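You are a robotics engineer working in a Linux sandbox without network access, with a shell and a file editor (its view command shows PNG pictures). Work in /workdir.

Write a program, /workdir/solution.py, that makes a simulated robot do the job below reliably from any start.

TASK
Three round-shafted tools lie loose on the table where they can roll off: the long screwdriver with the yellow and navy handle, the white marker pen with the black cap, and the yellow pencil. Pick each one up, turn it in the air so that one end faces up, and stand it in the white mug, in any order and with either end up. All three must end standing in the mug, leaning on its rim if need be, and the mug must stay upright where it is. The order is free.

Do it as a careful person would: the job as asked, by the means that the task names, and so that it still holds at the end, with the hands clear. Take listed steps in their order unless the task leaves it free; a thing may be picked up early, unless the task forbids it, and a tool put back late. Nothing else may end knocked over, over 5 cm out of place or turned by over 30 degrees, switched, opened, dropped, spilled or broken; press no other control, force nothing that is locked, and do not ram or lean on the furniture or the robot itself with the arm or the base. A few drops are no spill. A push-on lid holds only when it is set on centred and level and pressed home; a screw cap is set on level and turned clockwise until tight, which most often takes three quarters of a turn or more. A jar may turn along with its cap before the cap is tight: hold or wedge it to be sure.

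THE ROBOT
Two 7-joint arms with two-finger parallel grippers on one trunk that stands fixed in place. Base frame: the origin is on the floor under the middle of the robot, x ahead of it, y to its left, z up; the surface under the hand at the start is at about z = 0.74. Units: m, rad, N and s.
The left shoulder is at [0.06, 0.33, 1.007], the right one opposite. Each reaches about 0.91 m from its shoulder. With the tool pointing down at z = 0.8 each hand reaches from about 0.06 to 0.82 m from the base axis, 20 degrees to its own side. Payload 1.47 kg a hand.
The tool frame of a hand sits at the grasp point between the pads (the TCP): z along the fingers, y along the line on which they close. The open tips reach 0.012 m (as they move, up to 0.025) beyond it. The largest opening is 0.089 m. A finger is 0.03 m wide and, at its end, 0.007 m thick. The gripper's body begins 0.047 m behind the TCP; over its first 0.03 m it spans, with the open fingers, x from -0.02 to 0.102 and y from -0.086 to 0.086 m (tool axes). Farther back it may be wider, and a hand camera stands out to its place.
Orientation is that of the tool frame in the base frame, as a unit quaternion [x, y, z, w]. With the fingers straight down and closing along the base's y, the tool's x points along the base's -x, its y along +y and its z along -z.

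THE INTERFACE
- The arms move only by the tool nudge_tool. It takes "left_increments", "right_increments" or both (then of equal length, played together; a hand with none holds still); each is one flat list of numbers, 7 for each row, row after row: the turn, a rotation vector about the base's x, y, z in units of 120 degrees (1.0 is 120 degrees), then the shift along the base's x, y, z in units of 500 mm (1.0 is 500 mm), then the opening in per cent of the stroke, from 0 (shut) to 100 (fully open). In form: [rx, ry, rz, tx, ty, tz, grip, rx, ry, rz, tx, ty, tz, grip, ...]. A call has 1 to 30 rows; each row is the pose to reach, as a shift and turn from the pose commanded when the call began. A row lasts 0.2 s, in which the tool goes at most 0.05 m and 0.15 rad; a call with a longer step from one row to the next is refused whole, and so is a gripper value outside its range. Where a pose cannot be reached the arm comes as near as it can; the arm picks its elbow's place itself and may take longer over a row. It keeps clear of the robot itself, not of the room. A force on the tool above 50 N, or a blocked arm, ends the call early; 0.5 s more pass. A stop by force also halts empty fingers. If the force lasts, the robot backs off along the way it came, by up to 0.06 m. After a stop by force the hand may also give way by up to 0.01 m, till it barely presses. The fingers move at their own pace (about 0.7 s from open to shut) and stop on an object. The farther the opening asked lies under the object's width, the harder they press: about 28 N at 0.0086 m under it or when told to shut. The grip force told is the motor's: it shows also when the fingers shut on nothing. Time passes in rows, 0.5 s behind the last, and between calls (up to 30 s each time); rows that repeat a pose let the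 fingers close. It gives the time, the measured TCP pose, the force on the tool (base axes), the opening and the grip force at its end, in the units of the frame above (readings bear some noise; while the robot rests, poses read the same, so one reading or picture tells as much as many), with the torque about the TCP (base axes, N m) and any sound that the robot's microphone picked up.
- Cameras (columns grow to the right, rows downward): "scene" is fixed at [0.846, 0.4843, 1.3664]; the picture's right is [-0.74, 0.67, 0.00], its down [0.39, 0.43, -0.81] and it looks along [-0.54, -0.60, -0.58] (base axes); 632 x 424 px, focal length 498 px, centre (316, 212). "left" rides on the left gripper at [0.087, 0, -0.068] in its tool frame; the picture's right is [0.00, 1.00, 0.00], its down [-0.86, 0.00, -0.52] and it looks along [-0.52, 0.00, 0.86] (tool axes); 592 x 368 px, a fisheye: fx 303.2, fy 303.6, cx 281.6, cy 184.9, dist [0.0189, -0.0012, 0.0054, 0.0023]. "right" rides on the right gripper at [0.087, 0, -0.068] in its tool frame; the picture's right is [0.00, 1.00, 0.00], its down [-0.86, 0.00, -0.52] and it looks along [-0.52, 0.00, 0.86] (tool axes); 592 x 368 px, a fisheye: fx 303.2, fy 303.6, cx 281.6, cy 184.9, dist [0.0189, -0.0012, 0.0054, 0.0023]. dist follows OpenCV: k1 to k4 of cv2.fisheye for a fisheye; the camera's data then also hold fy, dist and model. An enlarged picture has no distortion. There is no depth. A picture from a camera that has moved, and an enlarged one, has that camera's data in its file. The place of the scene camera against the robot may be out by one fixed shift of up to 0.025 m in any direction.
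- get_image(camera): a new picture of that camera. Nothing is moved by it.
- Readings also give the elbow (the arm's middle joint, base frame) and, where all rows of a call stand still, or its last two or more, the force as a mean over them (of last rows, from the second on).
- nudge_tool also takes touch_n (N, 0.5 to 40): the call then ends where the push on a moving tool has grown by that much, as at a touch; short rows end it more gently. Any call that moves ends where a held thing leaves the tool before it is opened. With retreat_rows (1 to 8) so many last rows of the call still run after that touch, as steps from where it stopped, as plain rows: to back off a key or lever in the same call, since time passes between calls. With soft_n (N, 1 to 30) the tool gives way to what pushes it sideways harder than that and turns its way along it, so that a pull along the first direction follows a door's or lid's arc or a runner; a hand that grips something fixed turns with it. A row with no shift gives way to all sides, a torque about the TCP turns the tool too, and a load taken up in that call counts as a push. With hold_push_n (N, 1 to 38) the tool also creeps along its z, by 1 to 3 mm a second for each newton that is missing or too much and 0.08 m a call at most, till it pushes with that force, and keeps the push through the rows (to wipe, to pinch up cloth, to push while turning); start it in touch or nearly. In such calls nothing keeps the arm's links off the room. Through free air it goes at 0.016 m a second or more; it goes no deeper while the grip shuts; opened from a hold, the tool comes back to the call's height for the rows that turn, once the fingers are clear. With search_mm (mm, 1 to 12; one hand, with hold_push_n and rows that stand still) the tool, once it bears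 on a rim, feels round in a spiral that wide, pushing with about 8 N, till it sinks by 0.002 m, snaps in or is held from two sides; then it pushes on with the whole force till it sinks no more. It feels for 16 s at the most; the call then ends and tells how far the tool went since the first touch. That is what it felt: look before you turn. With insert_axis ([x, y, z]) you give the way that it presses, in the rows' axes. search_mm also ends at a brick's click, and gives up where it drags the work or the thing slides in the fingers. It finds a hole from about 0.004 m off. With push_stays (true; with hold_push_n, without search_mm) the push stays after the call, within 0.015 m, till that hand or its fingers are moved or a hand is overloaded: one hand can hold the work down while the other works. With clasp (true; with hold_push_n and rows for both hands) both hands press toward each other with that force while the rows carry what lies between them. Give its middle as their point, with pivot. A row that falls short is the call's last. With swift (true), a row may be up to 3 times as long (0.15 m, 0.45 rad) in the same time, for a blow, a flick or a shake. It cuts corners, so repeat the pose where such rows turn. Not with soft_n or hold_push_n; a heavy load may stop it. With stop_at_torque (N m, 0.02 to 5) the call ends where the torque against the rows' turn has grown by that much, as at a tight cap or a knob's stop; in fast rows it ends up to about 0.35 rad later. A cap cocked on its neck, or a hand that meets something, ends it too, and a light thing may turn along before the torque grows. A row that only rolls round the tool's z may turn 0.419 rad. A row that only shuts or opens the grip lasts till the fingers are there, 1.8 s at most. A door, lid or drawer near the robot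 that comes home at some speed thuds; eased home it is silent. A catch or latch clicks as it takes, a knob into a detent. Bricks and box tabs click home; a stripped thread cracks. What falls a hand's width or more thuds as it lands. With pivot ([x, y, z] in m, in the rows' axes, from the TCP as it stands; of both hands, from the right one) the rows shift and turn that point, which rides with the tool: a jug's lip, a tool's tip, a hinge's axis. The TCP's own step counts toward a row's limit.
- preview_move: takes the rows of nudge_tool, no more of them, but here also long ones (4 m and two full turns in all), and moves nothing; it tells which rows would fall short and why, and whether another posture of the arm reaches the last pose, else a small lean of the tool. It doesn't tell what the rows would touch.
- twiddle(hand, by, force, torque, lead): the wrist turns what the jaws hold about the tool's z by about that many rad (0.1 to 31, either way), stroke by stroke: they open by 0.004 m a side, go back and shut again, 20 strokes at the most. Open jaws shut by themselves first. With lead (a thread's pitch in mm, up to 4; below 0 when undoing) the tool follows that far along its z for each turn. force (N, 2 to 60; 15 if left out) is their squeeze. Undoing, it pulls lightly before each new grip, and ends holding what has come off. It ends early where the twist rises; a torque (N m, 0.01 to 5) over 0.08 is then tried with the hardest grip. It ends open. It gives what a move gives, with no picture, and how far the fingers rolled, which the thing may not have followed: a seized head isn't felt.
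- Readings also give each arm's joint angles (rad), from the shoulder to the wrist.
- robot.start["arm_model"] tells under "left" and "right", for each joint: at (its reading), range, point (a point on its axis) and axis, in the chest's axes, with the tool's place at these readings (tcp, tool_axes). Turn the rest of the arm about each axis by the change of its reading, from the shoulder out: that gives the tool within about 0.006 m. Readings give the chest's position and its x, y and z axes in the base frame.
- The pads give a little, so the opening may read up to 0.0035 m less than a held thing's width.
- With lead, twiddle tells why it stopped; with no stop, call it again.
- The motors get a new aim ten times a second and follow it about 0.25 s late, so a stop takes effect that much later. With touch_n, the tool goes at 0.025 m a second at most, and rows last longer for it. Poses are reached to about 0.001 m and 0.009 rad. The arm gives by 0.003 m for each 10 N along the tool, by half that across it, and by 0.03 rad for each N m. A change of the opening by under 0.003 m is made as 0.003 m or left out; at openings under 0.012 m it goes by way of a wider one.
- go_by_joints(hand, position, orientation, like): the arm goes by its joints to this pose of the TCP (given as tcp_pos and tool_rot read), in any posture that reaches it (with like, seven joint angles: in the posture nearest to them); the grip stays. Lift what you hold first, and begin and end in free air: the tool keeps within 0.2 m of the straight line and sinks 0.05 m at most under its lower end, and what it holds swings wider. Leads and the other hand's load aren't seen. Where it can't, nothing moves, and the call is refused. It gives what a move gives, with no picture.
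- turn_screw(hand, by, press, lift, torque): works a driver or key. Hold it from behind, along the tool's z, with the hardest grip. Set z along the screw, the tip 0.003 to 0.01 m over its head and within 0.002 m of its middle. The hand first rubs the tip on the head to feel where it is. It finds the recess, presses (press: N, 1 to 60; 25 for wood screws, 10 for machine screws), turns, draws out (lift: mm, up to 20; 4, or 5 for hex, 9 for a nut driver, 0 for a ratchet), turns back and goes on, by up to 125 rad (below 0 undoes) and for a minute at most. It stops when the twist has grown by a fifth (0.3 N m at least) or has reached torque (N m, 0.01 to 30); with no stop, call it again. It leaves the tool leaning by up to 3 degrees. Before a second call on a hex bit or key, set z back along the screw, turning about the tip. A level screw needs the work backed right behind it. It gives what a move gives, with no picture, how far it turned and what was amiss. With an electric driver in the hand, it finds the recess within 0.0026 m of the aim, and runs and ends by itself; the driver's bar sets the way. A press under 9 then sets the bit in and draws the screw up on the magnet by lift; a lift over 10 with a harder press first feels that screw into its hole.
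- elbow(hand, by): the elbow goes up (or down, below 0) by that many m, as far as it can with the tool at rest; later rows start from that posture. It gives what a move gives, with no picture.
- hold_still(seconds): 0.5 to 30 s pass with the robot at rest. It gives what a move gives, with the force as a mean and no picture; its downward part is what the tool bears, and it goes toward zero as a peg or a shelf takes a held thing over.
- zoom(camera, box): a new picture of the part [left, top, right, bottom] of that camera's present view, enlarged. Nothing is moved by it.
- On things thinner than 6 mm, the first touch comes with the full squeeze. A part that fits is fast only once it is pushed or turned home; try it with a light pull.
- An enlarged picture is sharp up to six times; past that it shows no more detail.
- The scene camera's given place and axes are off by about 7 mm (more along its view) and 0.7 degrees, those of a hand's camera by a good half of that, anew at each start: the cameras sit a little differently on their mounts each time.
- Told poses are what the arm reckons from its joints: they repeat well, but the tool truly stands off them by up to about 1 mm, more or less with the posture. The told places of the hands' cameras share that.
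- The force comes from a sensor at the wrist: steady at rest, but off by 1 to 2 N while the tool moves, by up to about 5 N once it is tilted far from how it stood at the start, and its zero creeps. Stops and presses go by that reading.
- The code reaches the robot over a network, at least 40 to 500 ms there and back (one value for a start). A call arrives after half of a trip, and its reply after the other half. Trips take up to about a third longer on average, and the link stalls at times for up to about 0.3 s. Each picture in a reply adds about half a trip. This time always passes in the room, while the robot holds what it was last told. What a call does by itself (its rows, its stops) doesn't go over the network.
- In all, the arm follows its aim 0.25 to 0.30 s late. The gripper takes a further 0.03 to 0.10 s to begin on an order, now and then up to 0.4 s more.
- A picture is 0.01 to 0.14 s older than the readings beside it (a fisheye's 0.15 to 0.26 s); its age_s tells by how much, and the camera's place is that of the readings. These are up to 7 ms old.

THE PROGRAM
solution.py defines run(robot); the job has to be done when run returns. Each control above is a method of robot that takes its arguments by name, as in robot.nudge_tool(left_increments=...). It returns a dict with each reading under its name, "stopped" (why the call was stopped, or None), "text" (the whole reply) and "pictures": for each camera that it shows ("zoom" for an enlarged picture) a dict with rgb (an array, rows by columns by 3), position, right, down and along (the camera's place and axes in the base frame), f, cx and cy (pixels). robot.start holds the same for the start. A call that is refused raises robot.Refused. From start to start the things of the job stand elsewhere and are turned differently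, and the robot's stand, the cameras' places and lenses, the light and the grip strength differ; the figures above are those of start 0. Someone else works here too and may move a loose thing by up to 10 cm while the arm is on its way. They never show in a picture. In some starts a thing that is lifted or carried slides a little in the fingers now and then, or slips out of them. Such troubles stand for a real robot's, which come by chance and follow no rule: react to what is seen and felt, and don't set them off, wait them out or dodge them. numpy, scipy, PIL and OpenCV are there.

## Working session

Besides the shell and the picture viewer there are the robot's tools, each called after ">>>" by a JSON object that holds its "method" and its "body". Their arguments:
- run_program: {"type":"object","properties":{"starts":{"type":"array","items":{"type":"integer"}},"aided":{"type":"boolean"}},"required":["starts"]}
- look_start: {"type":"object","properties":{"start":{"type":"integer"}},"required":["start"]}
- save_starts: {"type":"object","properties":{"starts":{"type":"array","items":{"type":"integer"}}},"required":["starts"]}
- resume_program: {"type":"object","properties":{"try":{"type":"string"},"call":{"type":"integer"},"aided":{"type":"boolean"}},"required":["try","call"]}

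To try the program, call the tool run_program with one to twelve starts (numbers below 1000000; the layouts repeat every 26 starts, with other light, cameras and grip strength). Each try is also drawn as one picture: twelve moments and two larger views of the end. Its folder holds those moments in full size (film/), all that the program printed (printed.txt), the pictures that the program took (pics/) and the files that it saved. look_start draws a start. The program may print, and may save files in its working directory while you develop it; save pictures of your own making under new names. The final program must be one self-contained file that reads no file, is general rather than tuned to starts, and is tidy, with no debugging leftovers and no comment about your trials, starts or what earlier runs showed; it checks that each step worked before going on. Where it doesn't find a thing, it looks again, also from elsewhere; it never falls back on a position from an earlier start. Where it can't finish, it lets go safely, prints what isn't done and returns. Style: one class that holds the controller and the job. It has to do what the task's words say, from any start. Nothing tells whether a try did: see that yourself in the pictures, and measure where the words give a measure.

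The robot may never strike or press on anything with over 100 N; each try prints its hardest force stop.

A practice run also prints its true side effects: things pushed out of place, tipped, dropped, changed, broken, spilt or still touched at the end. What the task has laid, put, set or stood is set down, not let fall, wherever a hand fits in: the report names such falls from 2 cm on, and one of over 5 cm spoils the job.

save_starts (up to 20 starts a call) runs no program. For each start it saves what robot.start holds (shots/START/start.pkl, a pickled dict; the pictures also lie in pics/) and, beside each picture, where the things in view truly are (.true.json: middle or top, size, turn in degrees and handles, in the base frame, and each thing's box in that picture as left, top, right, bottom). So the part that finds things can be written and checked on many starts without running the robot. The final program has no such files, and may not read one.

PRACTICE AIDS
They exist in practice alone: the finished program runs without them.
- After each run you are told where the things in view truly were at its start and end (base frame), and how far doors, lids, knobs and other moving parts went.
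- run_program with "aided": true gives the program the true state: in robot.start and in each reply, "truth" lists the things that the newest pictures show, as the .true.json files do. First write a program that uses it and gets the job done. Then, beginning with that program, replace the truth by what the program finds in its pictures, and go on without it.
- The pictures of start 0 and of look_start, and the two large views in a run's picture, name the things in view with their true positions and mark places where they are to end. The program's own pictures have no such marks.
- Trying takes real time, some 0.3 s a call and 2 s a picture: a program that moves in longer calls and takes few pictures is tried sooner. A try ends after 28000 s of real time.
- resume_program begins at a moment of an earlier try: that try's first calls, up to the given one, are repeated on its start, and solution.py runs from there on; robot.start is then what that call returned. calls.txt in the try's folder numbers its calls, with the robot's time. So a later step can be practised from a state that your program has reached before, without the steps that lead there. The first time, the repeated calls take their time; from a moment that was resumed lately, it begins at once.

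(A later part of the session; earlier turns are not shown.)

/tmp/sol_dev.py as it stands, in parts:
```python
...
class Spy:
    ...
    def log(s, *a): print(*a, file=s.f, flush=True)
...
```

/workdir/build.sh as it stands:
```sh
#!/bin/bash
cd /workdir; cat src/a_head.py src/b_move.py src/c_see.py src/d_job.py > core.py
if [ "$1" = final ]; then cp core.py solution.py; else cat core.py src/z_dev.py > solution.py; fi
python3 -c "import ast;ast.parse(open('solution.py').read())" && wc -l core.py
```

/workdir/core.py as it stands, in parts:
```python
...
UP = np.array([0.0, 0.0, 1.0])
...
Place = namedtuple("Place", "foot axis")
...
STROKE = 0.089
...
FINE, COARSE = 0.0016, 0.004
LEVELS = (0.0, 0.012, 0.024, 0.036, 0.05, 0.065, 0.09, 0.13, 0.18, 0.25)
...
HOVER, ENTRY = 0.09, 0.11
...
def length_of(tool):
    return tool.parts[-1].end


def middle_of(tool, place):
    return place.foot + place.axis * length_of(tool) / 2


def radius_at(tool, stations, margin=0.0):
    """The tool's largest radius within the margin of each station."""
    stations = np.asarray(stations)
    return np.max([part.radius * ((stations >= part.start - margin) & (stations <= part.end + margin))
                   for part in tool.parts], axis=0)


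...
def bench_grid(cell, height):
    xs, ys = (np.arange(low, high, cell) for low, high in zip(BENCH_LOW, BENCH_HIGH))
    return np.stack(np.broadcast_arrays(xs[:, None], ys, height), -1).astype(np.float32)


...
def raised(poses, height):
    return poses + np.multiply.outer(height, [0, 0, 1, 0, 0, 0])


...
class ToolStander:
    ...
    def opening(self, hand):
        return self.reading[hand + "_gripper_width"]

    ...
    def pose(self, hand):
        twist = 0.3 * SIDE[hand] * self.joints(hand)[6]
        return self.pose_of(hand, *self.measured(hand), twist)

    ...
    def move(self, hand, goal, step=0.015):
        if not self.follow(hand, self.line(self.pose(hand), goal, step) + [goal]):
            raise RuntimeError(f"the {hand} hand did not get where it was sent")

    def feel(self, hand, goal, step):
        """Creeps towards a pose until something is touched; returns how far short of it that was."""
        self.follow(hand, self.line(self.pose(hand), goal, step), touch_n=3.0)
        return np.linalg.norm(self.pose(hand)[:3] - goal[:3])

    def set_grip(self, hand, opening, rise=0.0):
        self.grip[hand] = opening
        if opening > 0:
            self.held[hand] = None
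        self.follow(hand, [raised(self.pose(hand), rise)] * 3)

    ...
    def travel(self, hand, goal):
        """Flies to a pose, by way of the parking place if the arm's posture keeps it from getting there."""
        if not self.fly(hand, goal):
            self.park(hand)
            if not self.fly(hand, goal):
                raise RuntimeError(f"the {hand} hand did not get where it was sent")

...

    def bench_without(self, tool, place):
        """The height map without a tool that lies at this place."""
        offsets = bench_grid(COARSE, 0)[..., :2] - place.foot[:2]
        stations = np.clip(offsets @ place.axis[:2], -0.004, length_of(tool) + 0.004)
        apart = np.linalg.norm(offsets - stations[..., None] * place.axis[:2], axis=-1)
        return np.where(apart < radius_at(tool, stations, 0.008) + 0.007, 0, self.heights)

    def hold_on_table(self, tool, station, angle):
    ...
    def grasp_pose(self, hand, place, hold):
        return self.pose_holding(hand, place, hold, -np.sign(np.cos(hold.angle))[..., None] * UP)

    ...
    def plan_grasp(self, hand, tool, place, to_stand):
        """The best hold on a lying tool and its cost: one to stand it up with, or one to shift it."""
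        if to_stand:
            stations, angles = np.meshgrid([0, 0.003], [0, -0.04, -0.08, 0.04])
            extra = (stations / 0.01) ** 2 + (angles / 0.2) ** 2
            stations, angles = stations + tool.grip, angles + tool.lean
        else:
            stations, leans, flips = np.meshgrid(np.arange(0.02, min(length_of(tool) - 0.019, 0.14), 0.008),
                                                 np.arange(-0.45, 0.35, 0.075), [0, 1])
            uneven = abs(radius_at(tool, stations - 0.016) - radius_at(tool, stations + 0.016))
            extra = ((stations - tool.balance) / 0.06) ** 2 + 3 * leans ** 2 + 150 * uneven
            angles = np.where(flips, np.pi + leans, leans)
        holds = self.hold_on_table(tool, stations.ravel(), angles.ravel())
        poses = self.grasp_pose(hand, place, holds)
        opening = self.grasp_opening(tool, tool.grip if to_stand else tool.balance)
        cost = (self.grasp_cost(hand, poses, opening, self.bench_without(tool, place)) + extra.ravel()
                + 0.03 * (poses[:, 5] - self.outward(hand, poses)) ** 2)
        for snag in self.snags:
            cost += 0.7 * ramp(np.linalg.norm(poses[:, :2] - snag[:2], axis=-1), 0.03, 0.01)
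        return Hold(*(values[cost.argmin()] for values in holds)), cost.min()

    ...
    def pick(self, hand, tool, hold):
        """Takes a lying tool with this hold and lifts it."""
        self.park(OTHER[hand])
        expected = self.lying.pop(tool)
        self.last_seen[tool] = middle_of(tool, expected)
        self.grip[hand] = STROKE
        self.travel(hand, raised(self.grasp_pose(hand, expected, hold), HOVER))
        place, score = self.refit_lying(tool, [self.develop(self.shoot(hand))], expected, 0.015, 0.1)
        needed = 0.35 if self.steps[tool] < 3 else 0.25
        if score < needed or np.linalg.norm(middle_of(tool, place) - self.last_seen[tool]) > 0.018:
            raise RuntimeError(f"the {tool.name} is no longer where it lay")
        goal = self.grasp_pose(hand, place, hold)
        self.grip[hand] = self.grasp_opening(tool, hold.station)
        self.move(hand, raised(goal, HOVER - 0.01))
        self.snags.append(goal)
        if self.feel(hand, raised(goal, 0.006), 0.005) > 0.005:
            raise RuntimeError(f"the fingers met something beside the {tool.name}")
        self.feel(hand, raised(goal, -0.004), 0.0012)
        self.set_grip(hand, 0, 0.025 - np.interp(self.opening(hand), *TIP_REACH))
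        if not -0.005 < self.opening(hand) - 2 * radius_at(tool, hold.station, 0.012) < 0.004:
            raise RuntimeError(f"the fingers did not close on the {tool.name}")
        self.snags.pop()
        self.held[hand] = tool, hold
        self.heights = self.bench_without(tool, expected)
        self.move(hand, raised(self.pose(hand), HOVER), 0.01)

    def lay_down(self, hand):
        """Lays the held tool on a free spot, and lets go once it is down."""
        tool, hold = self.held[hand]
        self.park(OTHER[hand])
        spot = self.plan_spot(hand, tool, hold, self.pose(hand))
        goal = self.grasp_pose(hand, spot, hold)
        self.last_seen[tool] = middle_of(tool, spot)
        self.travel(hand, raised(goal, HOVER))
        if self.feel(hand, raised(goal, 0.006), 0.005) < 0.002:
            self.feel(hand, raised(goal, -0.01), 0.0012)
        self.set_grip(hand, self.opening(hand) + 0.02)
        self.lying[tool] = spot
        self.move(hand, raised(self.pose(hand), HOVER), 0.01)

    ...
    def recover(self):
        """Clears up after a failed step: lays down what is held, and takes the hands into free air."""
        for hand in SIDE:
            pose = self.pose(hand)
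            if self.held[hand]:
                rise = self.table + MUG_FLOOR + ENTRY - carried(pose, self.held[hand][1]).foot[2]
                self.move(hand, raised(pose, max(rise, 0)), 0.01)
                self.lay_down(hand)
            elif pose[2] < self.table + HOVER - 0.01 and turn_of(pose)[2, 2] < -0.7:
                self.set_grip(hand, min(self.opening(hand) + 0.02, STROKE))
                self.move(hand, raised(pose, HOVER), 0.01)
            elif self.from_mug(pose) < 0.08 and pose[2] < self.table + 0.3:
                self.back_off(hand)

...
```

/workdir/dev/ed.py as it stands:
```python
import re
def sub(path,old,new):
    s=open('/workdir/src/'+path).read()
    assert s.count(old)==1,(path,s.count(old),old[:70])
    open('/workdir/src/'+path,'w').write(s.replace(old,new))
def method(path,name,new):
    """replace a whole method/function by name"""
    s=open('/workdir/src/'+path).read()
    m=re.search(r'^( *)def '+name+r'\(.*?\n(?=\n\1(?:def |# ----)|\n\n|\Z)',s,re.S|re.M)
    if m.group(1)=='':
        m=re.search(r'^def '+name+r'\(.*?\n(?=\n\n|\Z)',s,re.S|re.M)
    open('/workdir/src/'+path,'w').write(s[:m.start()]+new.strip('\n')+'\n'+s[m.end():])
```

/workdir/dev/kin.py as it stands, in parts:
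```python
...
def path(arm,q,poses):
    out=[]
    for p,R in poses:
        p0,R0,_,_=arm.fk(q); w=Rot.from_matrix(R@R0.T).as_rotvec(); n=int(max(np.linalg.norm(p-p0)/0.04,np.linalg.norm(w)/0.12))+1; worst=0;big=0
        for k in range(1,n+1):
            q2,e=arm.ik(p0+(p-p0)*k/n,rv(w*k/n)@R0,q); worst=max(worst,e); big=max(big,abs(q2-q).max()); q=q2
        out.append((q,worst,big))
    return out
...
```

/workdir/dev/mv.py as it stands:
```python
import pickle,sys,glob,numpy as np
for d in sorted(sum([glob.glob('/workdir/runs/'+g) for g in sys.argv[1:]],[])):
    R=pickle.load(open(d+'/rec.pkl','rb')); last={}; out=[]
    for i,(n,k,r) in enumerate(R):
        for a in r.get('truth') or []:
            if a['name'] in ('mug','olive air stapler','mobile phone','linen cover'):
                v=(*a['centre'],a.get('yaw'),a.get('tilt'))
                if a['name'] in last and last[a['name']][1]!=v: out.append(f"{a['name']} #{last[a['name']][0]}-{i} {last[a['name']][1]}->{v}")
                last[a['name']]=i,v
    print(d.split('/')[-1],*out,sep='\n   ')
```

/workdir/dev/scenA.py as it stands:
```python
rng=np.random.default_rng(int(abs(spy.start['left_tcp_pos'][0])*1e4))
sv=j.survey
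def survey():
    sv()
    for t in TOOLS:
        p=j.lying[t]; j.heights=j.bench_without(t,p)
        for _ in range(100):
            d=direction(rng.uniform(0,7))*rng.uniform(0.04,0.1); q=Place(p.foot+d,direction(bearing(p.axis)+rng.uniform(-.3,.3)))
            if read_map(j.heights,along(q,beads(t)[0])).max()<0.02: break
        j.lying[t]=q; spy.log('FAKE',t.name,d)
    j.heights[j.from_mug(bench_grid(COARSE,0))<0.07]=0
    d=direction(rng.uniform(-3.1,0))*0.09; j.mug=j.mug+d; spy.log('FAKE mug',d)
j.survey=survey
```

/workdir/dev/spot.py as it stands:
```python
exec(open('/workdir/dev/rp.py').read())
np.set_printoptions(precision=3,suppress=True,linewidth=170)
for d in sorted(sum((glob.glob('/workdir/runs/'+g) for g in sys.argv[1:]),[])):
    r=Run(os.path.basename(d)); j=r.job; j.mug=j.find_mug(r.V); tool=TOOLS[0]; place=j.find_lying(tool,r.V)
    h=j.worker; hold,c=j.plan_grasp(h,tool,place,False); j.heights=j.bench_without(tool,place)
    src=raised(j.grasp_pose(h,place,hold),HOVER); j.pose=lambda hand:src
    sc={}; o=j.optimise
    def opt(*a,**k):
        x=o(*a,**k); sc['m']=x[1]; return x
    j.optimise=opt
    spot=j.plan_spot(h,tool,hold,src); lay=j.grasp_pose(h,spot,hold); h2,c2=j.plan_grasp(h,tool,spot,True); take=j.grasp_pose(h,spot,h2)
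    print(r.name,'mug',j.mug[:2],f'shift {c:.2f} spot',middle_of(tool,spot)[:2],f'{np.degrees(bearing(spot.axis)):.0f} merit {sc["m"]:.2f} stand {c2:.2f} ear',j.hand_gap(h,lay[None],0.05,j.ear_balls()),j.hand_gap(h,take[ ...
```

```bash
cd /workdir && python3 - <<'E'
import sys; sys.path.insert(0,'dev')
from ed import *
sub('d_job.py','''    def bench_without(self, tool, place):
        """The height map without a tool that lies at this place."""
        offsets = bench_grid(COARSE, 0)[..., :2] - place.foot[:2]
        stations = np.clip(offsets @ place.axis[:2], -0.004, length_of(tool) + 0.004)
        apart = np.linalg.norm(offsets - stations[..., None] * place.axis[:2], axis=-1)
        return np.where(apart < radius_at(tool, stations, 0.008) + 0.007, 0, self.heights)
''','''    def bench_with(self, tool, place, height):
        """The height map with this height on the patch that a tool covers when it lies at this place."""
        offsets = bench_grid(COARSE, 0)[..., :2] - place.foot[:2]
        stations = np.clip(offsets @ place.axis[:2], -0.004, length_of(tool) + 0.004)
        apart = np.linalg.norm(offsets - stations[..., None] * place.axis[:2], axis=-1)
        return np.where(apart < radius_at(tool, stations, 0.008) + 0.007, height, self.heights)
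''')
sub('d_job.py','self.bench_without(tool, place)','self.bench_with(tool, place, 0)')
sub('d_job.py','self.bench_without(tool, expected)','self.bench_with(tool, expected, 0)')
sub('d_job.py','''        spot = self.plan_spot(hand, tool, hold, self.pose(hand))
        goal = self.grasp_pose(hand, spot, hold)
        self.last_seen[tool] = middle_of(tool, spot)
        self.travel(hand, raised(goal, HOVER))
        if self.feel(hand, raised(goal, 0.006), 0.005) < 0.002:
            self.feel(hand, raised(goal, -0.01), 0.0012)
''','''        for spare_tries in (2, 1, 0):
            spot = self.plan_spot(hand, tool, hold, self.pose(hand))
            goal = self.grasp_pose(hand, spot, hold)
            self.travel(hand, raised(goal, HOVER))
            short = self.feel(hand, raised(goal, 0.006), 0.005)
            if short < 0.012 or not spare_tries:
                break
            self.heights = self.bench_with(tool, spot, LEVELS[-1])
            self.move(hand, raised(goal, HOVER), 0.01)
        if short < 0.002:
            self.feel(hand, raised(goal, -0.01), 0.0012)
''')
sub('d_job.py','''"""Lays the held tool on a free spot, and lets go once it is down."""''','''"""Lays the held tool on a free spot, or on another if something is there, and lets go once it is down."""''')
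sub('d_job.py','''                self.set_grip(hand, min(self.opening(hand) + 0.02, STROKE))
''','''                if self.grip[hand] == 0:
                    self.set_grip(hand, self.opening(hand) + 0.02)
''')
E
sed -i 's/j.bench_without(tool,place)/j.bench_with(tool,place,0)/' dev/spot.py; grep -rn bench_without src dev/*.py; ./build.sh; awk 'length>120' core.py; grep -n "last_seen" core.py
cat > dev/scen.py <<'E'
# staged: the first lay-down of each tool believes that the table is 3 cm lower, so it is stopped early
done=set(); ps=j.plan_spot
def plan_spot(hand,tool,hold,source):
    s=ps(hand,tool,hold,source)
    if tool not in done:
        done.add(tool); s=Place(s.foot-0.03*UP,s.axis); spy.log('STAGED low spot')
    return s
j.plan_spot=plan_spot
E
```

```text
dev/scenA.py:6:        p=j.lying[t]; j.heights=j.bench_without(t,p)
1278 core.py
311:        self.last_seen = {}
412:            self.last_seen[tool] = along(carried(self.pose(hand), hold), [tool.balance])[0]
973:        for count, place in enumerate(self.search(partial(self.find_lying, tool), self.last_seen.get(tool))):
977:            if count == 0 and tool in self.last_seen:
1140:        self.last_seen[tool] = middle_of(tool, expected)
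1145:        if score < needed or np.linalg.norm(middle_of(tool, place) - self.last_seen[tool]) > 0.018:
1212:        self.last_seen[tool] = self.mug - 0.08 * direction(self.outward(hand, self.mug))
```

>>> {"method": "run_program", "body": {"starts": [2,12], "aided": true}}

```text
start 2: the program ran to its end; ended at 365 s after 131 calls; force stops 0; side effects: none; picture: runs/029_start2/film.png
truly, at the start (base frame, m): marker pen middle [0.41, -0.165, 0.749], turned 0.0 degrees; mug middle [0.746, 0.077, 0.787], turned -73.0 degrees; pencil middle [0.761, -0.229, 0.744], turned 126.0 degrees; navy-striped screwdriver middle [0.523, 0.05, 0.755], turned -34.0 degrees; olive air stapler magazine slide middle [0.415, -0.11, 0.762], slid to 0.0 (shut 0.0, open 0.11); olive air stapler middle [0.441, -0.05, 0.762], turned -89.0 degrees; linen cover middle [0.522, 0.4, 0.779], its own corners [[0.291, 0.607, 0.751], [0.313, 0.17, 0.75], [0.747, 0.2, 0.742], [0.725, 0.622, 0.742]], 82% lying open; olive air stapler hose coupler middle [0.315, -0.034, 0.762], turned -89.0 degrees; olive air stapler trigger middle [0.47, -0.07, 0.762], turned to -0.0 degrees (shut 0.0, open 14.0); linen tie middle [0.273, 0.283, 0.696], its own corners [[0.268, 0.297, 0.619], [0.271, 0.265, 0.62], [0.3, 0.269, 0.763], [0.299, 0.302, 0.762]], 28% lying open; backing strip middle [0.28, 0.365, 0.715], its own corners [[0.251, 0.551, 0.679], [0.296, 0.178, 0.67], [0.305, 0.179, 0.751], [0.285, 0.553, 0.751]], 44% lying open
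truly, at the end (base frame, m): marker pen middle [0.736, 0.11, 0.814], turned -19.0 degrees; mug middle [0.746, 0.077, 0.787], turned -73.0 degrees; pencil middle [0.741, 0.069, 0.821], turned 135.0 degrees; navy-striped screwdriver middle [0.754, 0.089, 0.879], turned -21.0 degrees; linen cover middle [0.522, 0.4, 0.779], its own corners [[0.291, 0.607, 0.751], [0.313, 0.17, 0.75], [0.747, 0.2, 0.742], [0.725, 0.622, 0.742]], 82% lying open; spare seat pad middle [0.522, 0.4, 0.747], turned -87.0 degrees; yellow air stapler middle [0.433, -0.819, 0.762], turned -82.0 degrees; yellow air stapler trigger middle [0.464, -0.836, 0.762], turned to -0.0 degrees (shut 0.0, open 14.0); backing strip middle [0.28, 0.365, 0.715], its own corners [[0.251, 0.551, 0.679], [0.296, 0.178, 0.67], [0.305, 0.179, 0.751], [0.285, 0.553, 0.751]], 44% lying open
truly, parts that move: olive air stapler magazine slide slides from 0 (shut) to 110 (open) mm: 0 at the start, 0 to 0 on the way, 0 at the end; olive air stapler trigger turns from 0 (shut) to 14 (open) degrees: -0 at the start, -0 to -0 on the way, -0 at the end; yellow air stapler trigger turns from 0 (shut) to 14 (open) degrees: -0 at the start, -0 to -0 on the way, -0 at the end

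start 12: the program ran to its end; ended at 424 s after 157 calls; force stops 0; side effects: none; picture: runs/029_start12/film.png
truly, at the start (base frame, m): marker pen middle [0.46, -0.115, 0.749], turned 0.0 degrees; mug middle [0.788, 0.12, 0.787], turned 0.0 degrees; pencil middle [0.734, -0.246, 0.744], turned -119.0 degrees; navy-striped screwdriver middle [0.573, 0.1, 0.755], turned -34.0 degrees; olive air stapler magazine slide middle [0.465, -0.06, 0.762], slid to 0.0 (shut 0.0, open 0.11); olive air stapler hose coupler middle [0.365, 0.016, 0.762], turned -89.0 degrees; olive air stapler trigger middle [0.52, -0.02, 0.762], turned to -0.0 degrees (shut 0.0, open 14.0); olive air stapler middle [0.491, 0.0, 0.762], turned -89.0 degrees
truly, at the end (base frame, m): marker pen middle [0.76, 0.137, 0.814], turned -13.0 degrees; mug middle [0.788, 0.12, 0.787], turned 0.0 degrees; pencil middle [0.782, 0.097, 0.822], turned 163.0 degrees; navy-striped screwdriver middle [0.784, 0.115, 0.879], turned 22.0 degrees; linen cover middle [0.572, 0.45, 0.779], its own corners [[0.341, 0.657, 0.751], [0.363, 0.22, 0.75], [0.797, 0.25, 0.742], [0.775, 0.672, 0.742]], 82% lying open; spare seat pad middle [0.572, 0.45, 0.747], turned -87.0 degrees; yellow air stapler middle [0.483, -0.769, 0.762], turned -82.0 degrees; yellow air stapler trigger middle [0.514, -0.786, 0.762], turned to -0.0 degrees (shut 0.0, open 14.0); backing strip middle [0.33, 0.415, 0.715], its own corners [[0.301, 0.602, 0.679], [0.346, 0.228, 0.67], [0.355, 0.229, 0.751], [0.335, 0.603, 0.751]], 44% lying open; yellow air stapler hose coupler middle [0.356, -0.768, 0.762], turned -82.0 degrees; yellow air stapler magazine slide middle [0.464, -0.832, 0.762], slid to 0.0 (shut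 0.0, open 0.11); linen tie middle [0.323, 0.333, 0.696], its own corners [[0.318, 0.347, 0.619], [0.321, 0.315, 0.62], [0.35, 0.319, 0.763], [0.349, 0.352, 0.762]], 28% lying open
truly, parts that move: olive air stapler magazine slide slides from 0 (shut) to 110 (open) mm: 0 at the start, 0 to 0 on the way, 0 at the end; olive air stapler trigger turns from 0 (shut) to 14 (open) degrees: -0 at the start, -0 to -0 on the way, -0 at the end; yellow air stapler trigger turns from 0 (shut) to 14 (open) degrees: -0 at the start, -0 to -0 on the way, -0 at the end; yellow air stapler magazine slide slides from 0 (shut) to 110 (open) mm: 0 at the start, 0 to 0 on the way, 0 at the end
```

```bash
cd /workdir && mv dev/scen.py dev/scenC.py; sed -i 's/j.bench_without(t,p)/j.bench_with(t,p,0)/' dev/scenA.py; for r in 2 12; do grep -A9 STAGED runs/029_start$r/log.txt | grep -v -E "plan_path" | sed -e 's/q=\[[^]]*\]//' | cut -c1-125; done; python3 dev/sm.py '029*' | cut -c1-200; python3 dev/mv.py '029*' | cut -c1-200
```

```text
STAGED low spot
  #24 nudge l n=13 t=67.4 p=[0.4444, 0.088, 0.8276] F=[-0.1, 0.1, -0.8] w=0.0294    
  #25 nudge l n=17 t=71.0 p=[0.4446, 0.0883, 0.7659] F=[0.2, 0.0, 0.3] w=0.0294  touch stopped in row 14 (left hand): the for
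  #26 nudge l n=8 t=73.3 p=[0.4445, 0.0879, 0.8275] F=[-0.3, 0.1, -0.8] w=0.0294    
plan_spot: c=[ 0.5896 -0.1114  0.7554] yaw=60.2 el=0.0 merit=-0.64 (0.7s)
  #27 nudge l n=20 t=79.5 p=[0.5534, -0.1734, 0.857] F=[-0.1, 0.1, -0.9] w=0.0294    
  #28 nudge l n=17 t=83.6 p=[0.5545, -0.173, 0.7736] F=[-0.1, 0.0, -1.1] w=0.0294  touch  
  #29 nudge l n=14 t=86.3 p=[0.5549, -0.1729, 0.7658] F=[-0.1, 0.1, 0.3] w=0.0294  touch stopped in row 10 (left hand): the f
--
STAGED low spot
  #93 nudge r n=30 t=254.0 p=[0.5882, -0.1385, 0.8465] F=[0.1, 0.3, -0.4] w=0.007    
  #94 nudge r n=7 t=256.1 p=[0.576, -0.1333, 0.8275] F=[-0.1, 0.1, -0.1] w=0.007    
  #95 nudge r n=17 t=259.7 p=[0.5762, -0.1324, 0.7665] F=[-0.1, 0.3, 0.3] w=0.0067  touch stopped in row 14 (right hand): the
  #96 nudge r n=8 t=262.1 p=[0.5757, -0.1318, 0.8272] F=[-0.2, 0.1, -0.1] w=0.0067    
plan_spot: c=[ 0.4198 -0.3068  0.7442] yaw=73.2 el=0.0 merit=-0.79 (0.9s)
  #97 nudge r n=16 t=267.7 p=[0.4213, -0.3027, 0.8571] F=[-0.1, 0.1, -0.2] w=0.0067    
  #98 nudge r n=17 t=271.8 p=[0.4209, -0.3025, 0.774] F=[-0.1, 0.2, -0.2] w=0.0067  touch  
STAGED low spot
  #24 nudge l n=30 t=67.5 p=[0.5979, -0.1036, 0.8369] F=[0.0, -0.2, -0.9] w=0.0297    
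  #25 nudge l n=6 t=69.4 p=[0.6027, -0.1179, 0.8236] F=[0.2, -0.1, -1.0] w=0.0297    
  #26 nudge l n=17 t=72.9 p=[0.6034, -0.1173, 0.7661] F=[0.2, 0.3, -0.2] w=0.0297  touch stopped in row 14 (left hand): the f
  #27 nudge l n=7 t=74.9 p=[0.6024, -0.1175, 0.8244] F=[0.0, 0.1, -1.4] w=0.0297    
plan_spot: c=[0.5512 0.1346 0.7533] yaw=6.3 el=0.0 merit=-1.18 (0.8s)
  #28 nudge l n=30 t=83.1 p=[0.5168, 0.0515, 0.9041] F=[-0.1, -0.2, -1.0] w=0.0297    
  #29 nudge l n=19 t=87.5 p=[0.4808, 0.1259, 0.8538] F=[0.0, 0.0, -1.3] w=0.0297    
--
STAGED low spot
  #67 nudge l n=16 t=182.0 p=[0.467, 0.1207, 0.8249] F=[-0.1, -0.1, -0.3] w=0.0163    
  #68 nudge l n=17 t=185.4 p=[0.4673, 0.1196, 0.7691] F=[-0.2, 0.2, -0.3] w=0.0163  touch stopped in row 14 (left hand): the 
  #69 nudge l n=7 t=187.4 p=[0.4673, 0.1208, 0.8251] F=[-0.2, -0.2, -0.4] w=0.0163    
plan_spot: c=[0.637  0.0331 0.7473] yaw=85.4 el=0.0 merit=-4.32 (0.9s)
  #70 nudge l n=25 t=194.7 p=[0.6351, 0.0162, 0.8556] F=[-0.2, -0.2, 0.0] w=0.0163    
  #71 nudge l n=17 t=198.8 p=[0.6357, 0.0167, 0.7706] F=[-0.1, 0.1, -0.2] w=0.0163  touch  
  #72 nudge l n=13 t=200.5 p=[0.6362, 0.0174, 0.7688] F=[-0.3, 0.2, 0.7] w=0.0163  touch stopped in row 5 (left hand): the fo
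--
STAGED low spot
  #121 nudge r n=18 t=321.2 p=[0.7124, -0.0672, 0.8246] F=[0.4, 0.1, -0.1] w=0.0071    
  #122 nudge r n=17 t=324.7 p=[0.7124, -0.0666, 0.7654] F=[0.4, 0.7, 0.7] w=0.0069  touch stopped in row 14 (right hand): the
  #123 nudge r n=7 t=326.8 p=[0.7122, -0.067, 0.8241] F=[0.3, 0.2, -0.3] w=0.0069    
plan_spot: c=[0.6198 0.0899 0.7421] yaw=90.0 el=0.0 merit=-2.70 (0.9s)
  #124 nudge r n=14 t=331.9 p=[0.6197, 0.0962, 0.8537] F=[0.4, 0.2, -0.1] w=0.0069    
  #125 nudge r n=17 t=336.0 p=[0.6201, 0.0954, 0.7705] F=[0.2, 0.2, 0.0] w=0.0064  touch  
  #126 nudge r n=14 t=338.4 p=[0.62, 0.0954, 0.7652] F=[0.3, 0.0, 0.3] w=0.0064  touch stopped in row 9 (right hand): the for
029_2 l:J3 1.2 J5 0.9 J4 0.8 J6 -1.04 J7 2.4 r:J3 1.3 J5 1.3 J4 0.8 J6 -1.31 J7 1.5 short=0 gbj=0 picks=SSMpP ins=-0.0/6 path=-0.4 slide=s+2/+0.08,m+3/+0.08,p-0/+0.08
029_12 l:J3 0.8 J5 1.1 J4 0.8 J6 -1.12 J7 2.2 r:J3 1.3 J5 1.4 J4 0.8 J6 -1.30 J7 1.3 short=0 gbj=0 picks=SSMMMpP ins=-0.0/6 path=-0.5
029_start12
029_start2
```

```bash
cd /workdir && ./build.sh final && cmp core.py solution.py && grep -n -E "open\(|pickle|truth|import |print\(|TODO|debug" solution.py; grep -n "#" solution.py | cut -c1-140; md5sum solution.py
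```

```text
1278 core.py
8:from collections import namedtuple
9:from functools import partial
10:from itertools import combinations, product
11:from types import SimpleNamespace
13:import cv2
14:import numpy as np
15:from scipy.optimize import least_squares
16:from scipy.spatial.transform import Rotation
332:            print(f"A step failed: {trouble}.")
1274:                print(f"Not done: the {tool.name} does not stand in the mug.")
22:# Colour maps that are made of every picture.
25:# A tool is a row of cylinders, measured from its foot: the end that goes into the mug.
27:# balance: centre of mass; grip, lean: station and hand pitch for standing it up;
28:# seat: its place at the mug's wall, as an angle from the side opposite the hand;
29:# proof: the likeness from which it counts as seen in the mug.
31:# Where a tool is: its foot and the unit vector along it.
33:# How a tool sits in the fingers: the station that crosses the hand's z axis, the angle from the
34:# hand's x axis back towards the wrist, and how far beyond the TCP that crossing lies.
37:# The screwdriver goes in first, as it needs the most room, and handle down, lest it tip the mug.
49:# A ball that wraps the mug's handle: its distance from the axis, its height and its radius.
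52:# The hand: full opening, and how far its finger tips reach beyond the TCP at some openings.
55:# Its camera's place, and balls that wrap it, as rows of (centre, radius), in tool axes.
59:# The arm: place of the wrist joint behind the TCP and off its axis, and its reach from the shoulder.
62:# The wrist's housing: stations along its joint's axis, towards the arm's own side, and its radius.
66:# The part of the bench that is mapped, the maps' cell sizes and the heights that they tell apart.
70:# Flat things on the bench are taken to be no higher than this.
72:# Tools are carried clear of this height, so that they also pass over a mug that has been moved.
75:# The left hand's poses for the first scan, as (x, y, tilt about x, tilt about y, yaw).
77:# How high the hand waits over a grasp, and a tool's foot over the mug's floor.
79:# How far round the mug the camera goes for a first, a second and a third look.
81:# The most steps that are spent on one tool.
317:    # ---- The arms ----
415:    # ---- Room to move ----
577:    # ---- Pictures ----
699:    # ---- Finding things ----
878:    # ---- Looking ----
986:    # ---- Planning ----
1134:    # ---- The job ----
ede3fe4c685329dbc88e4e73fed58789  solution.py
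```

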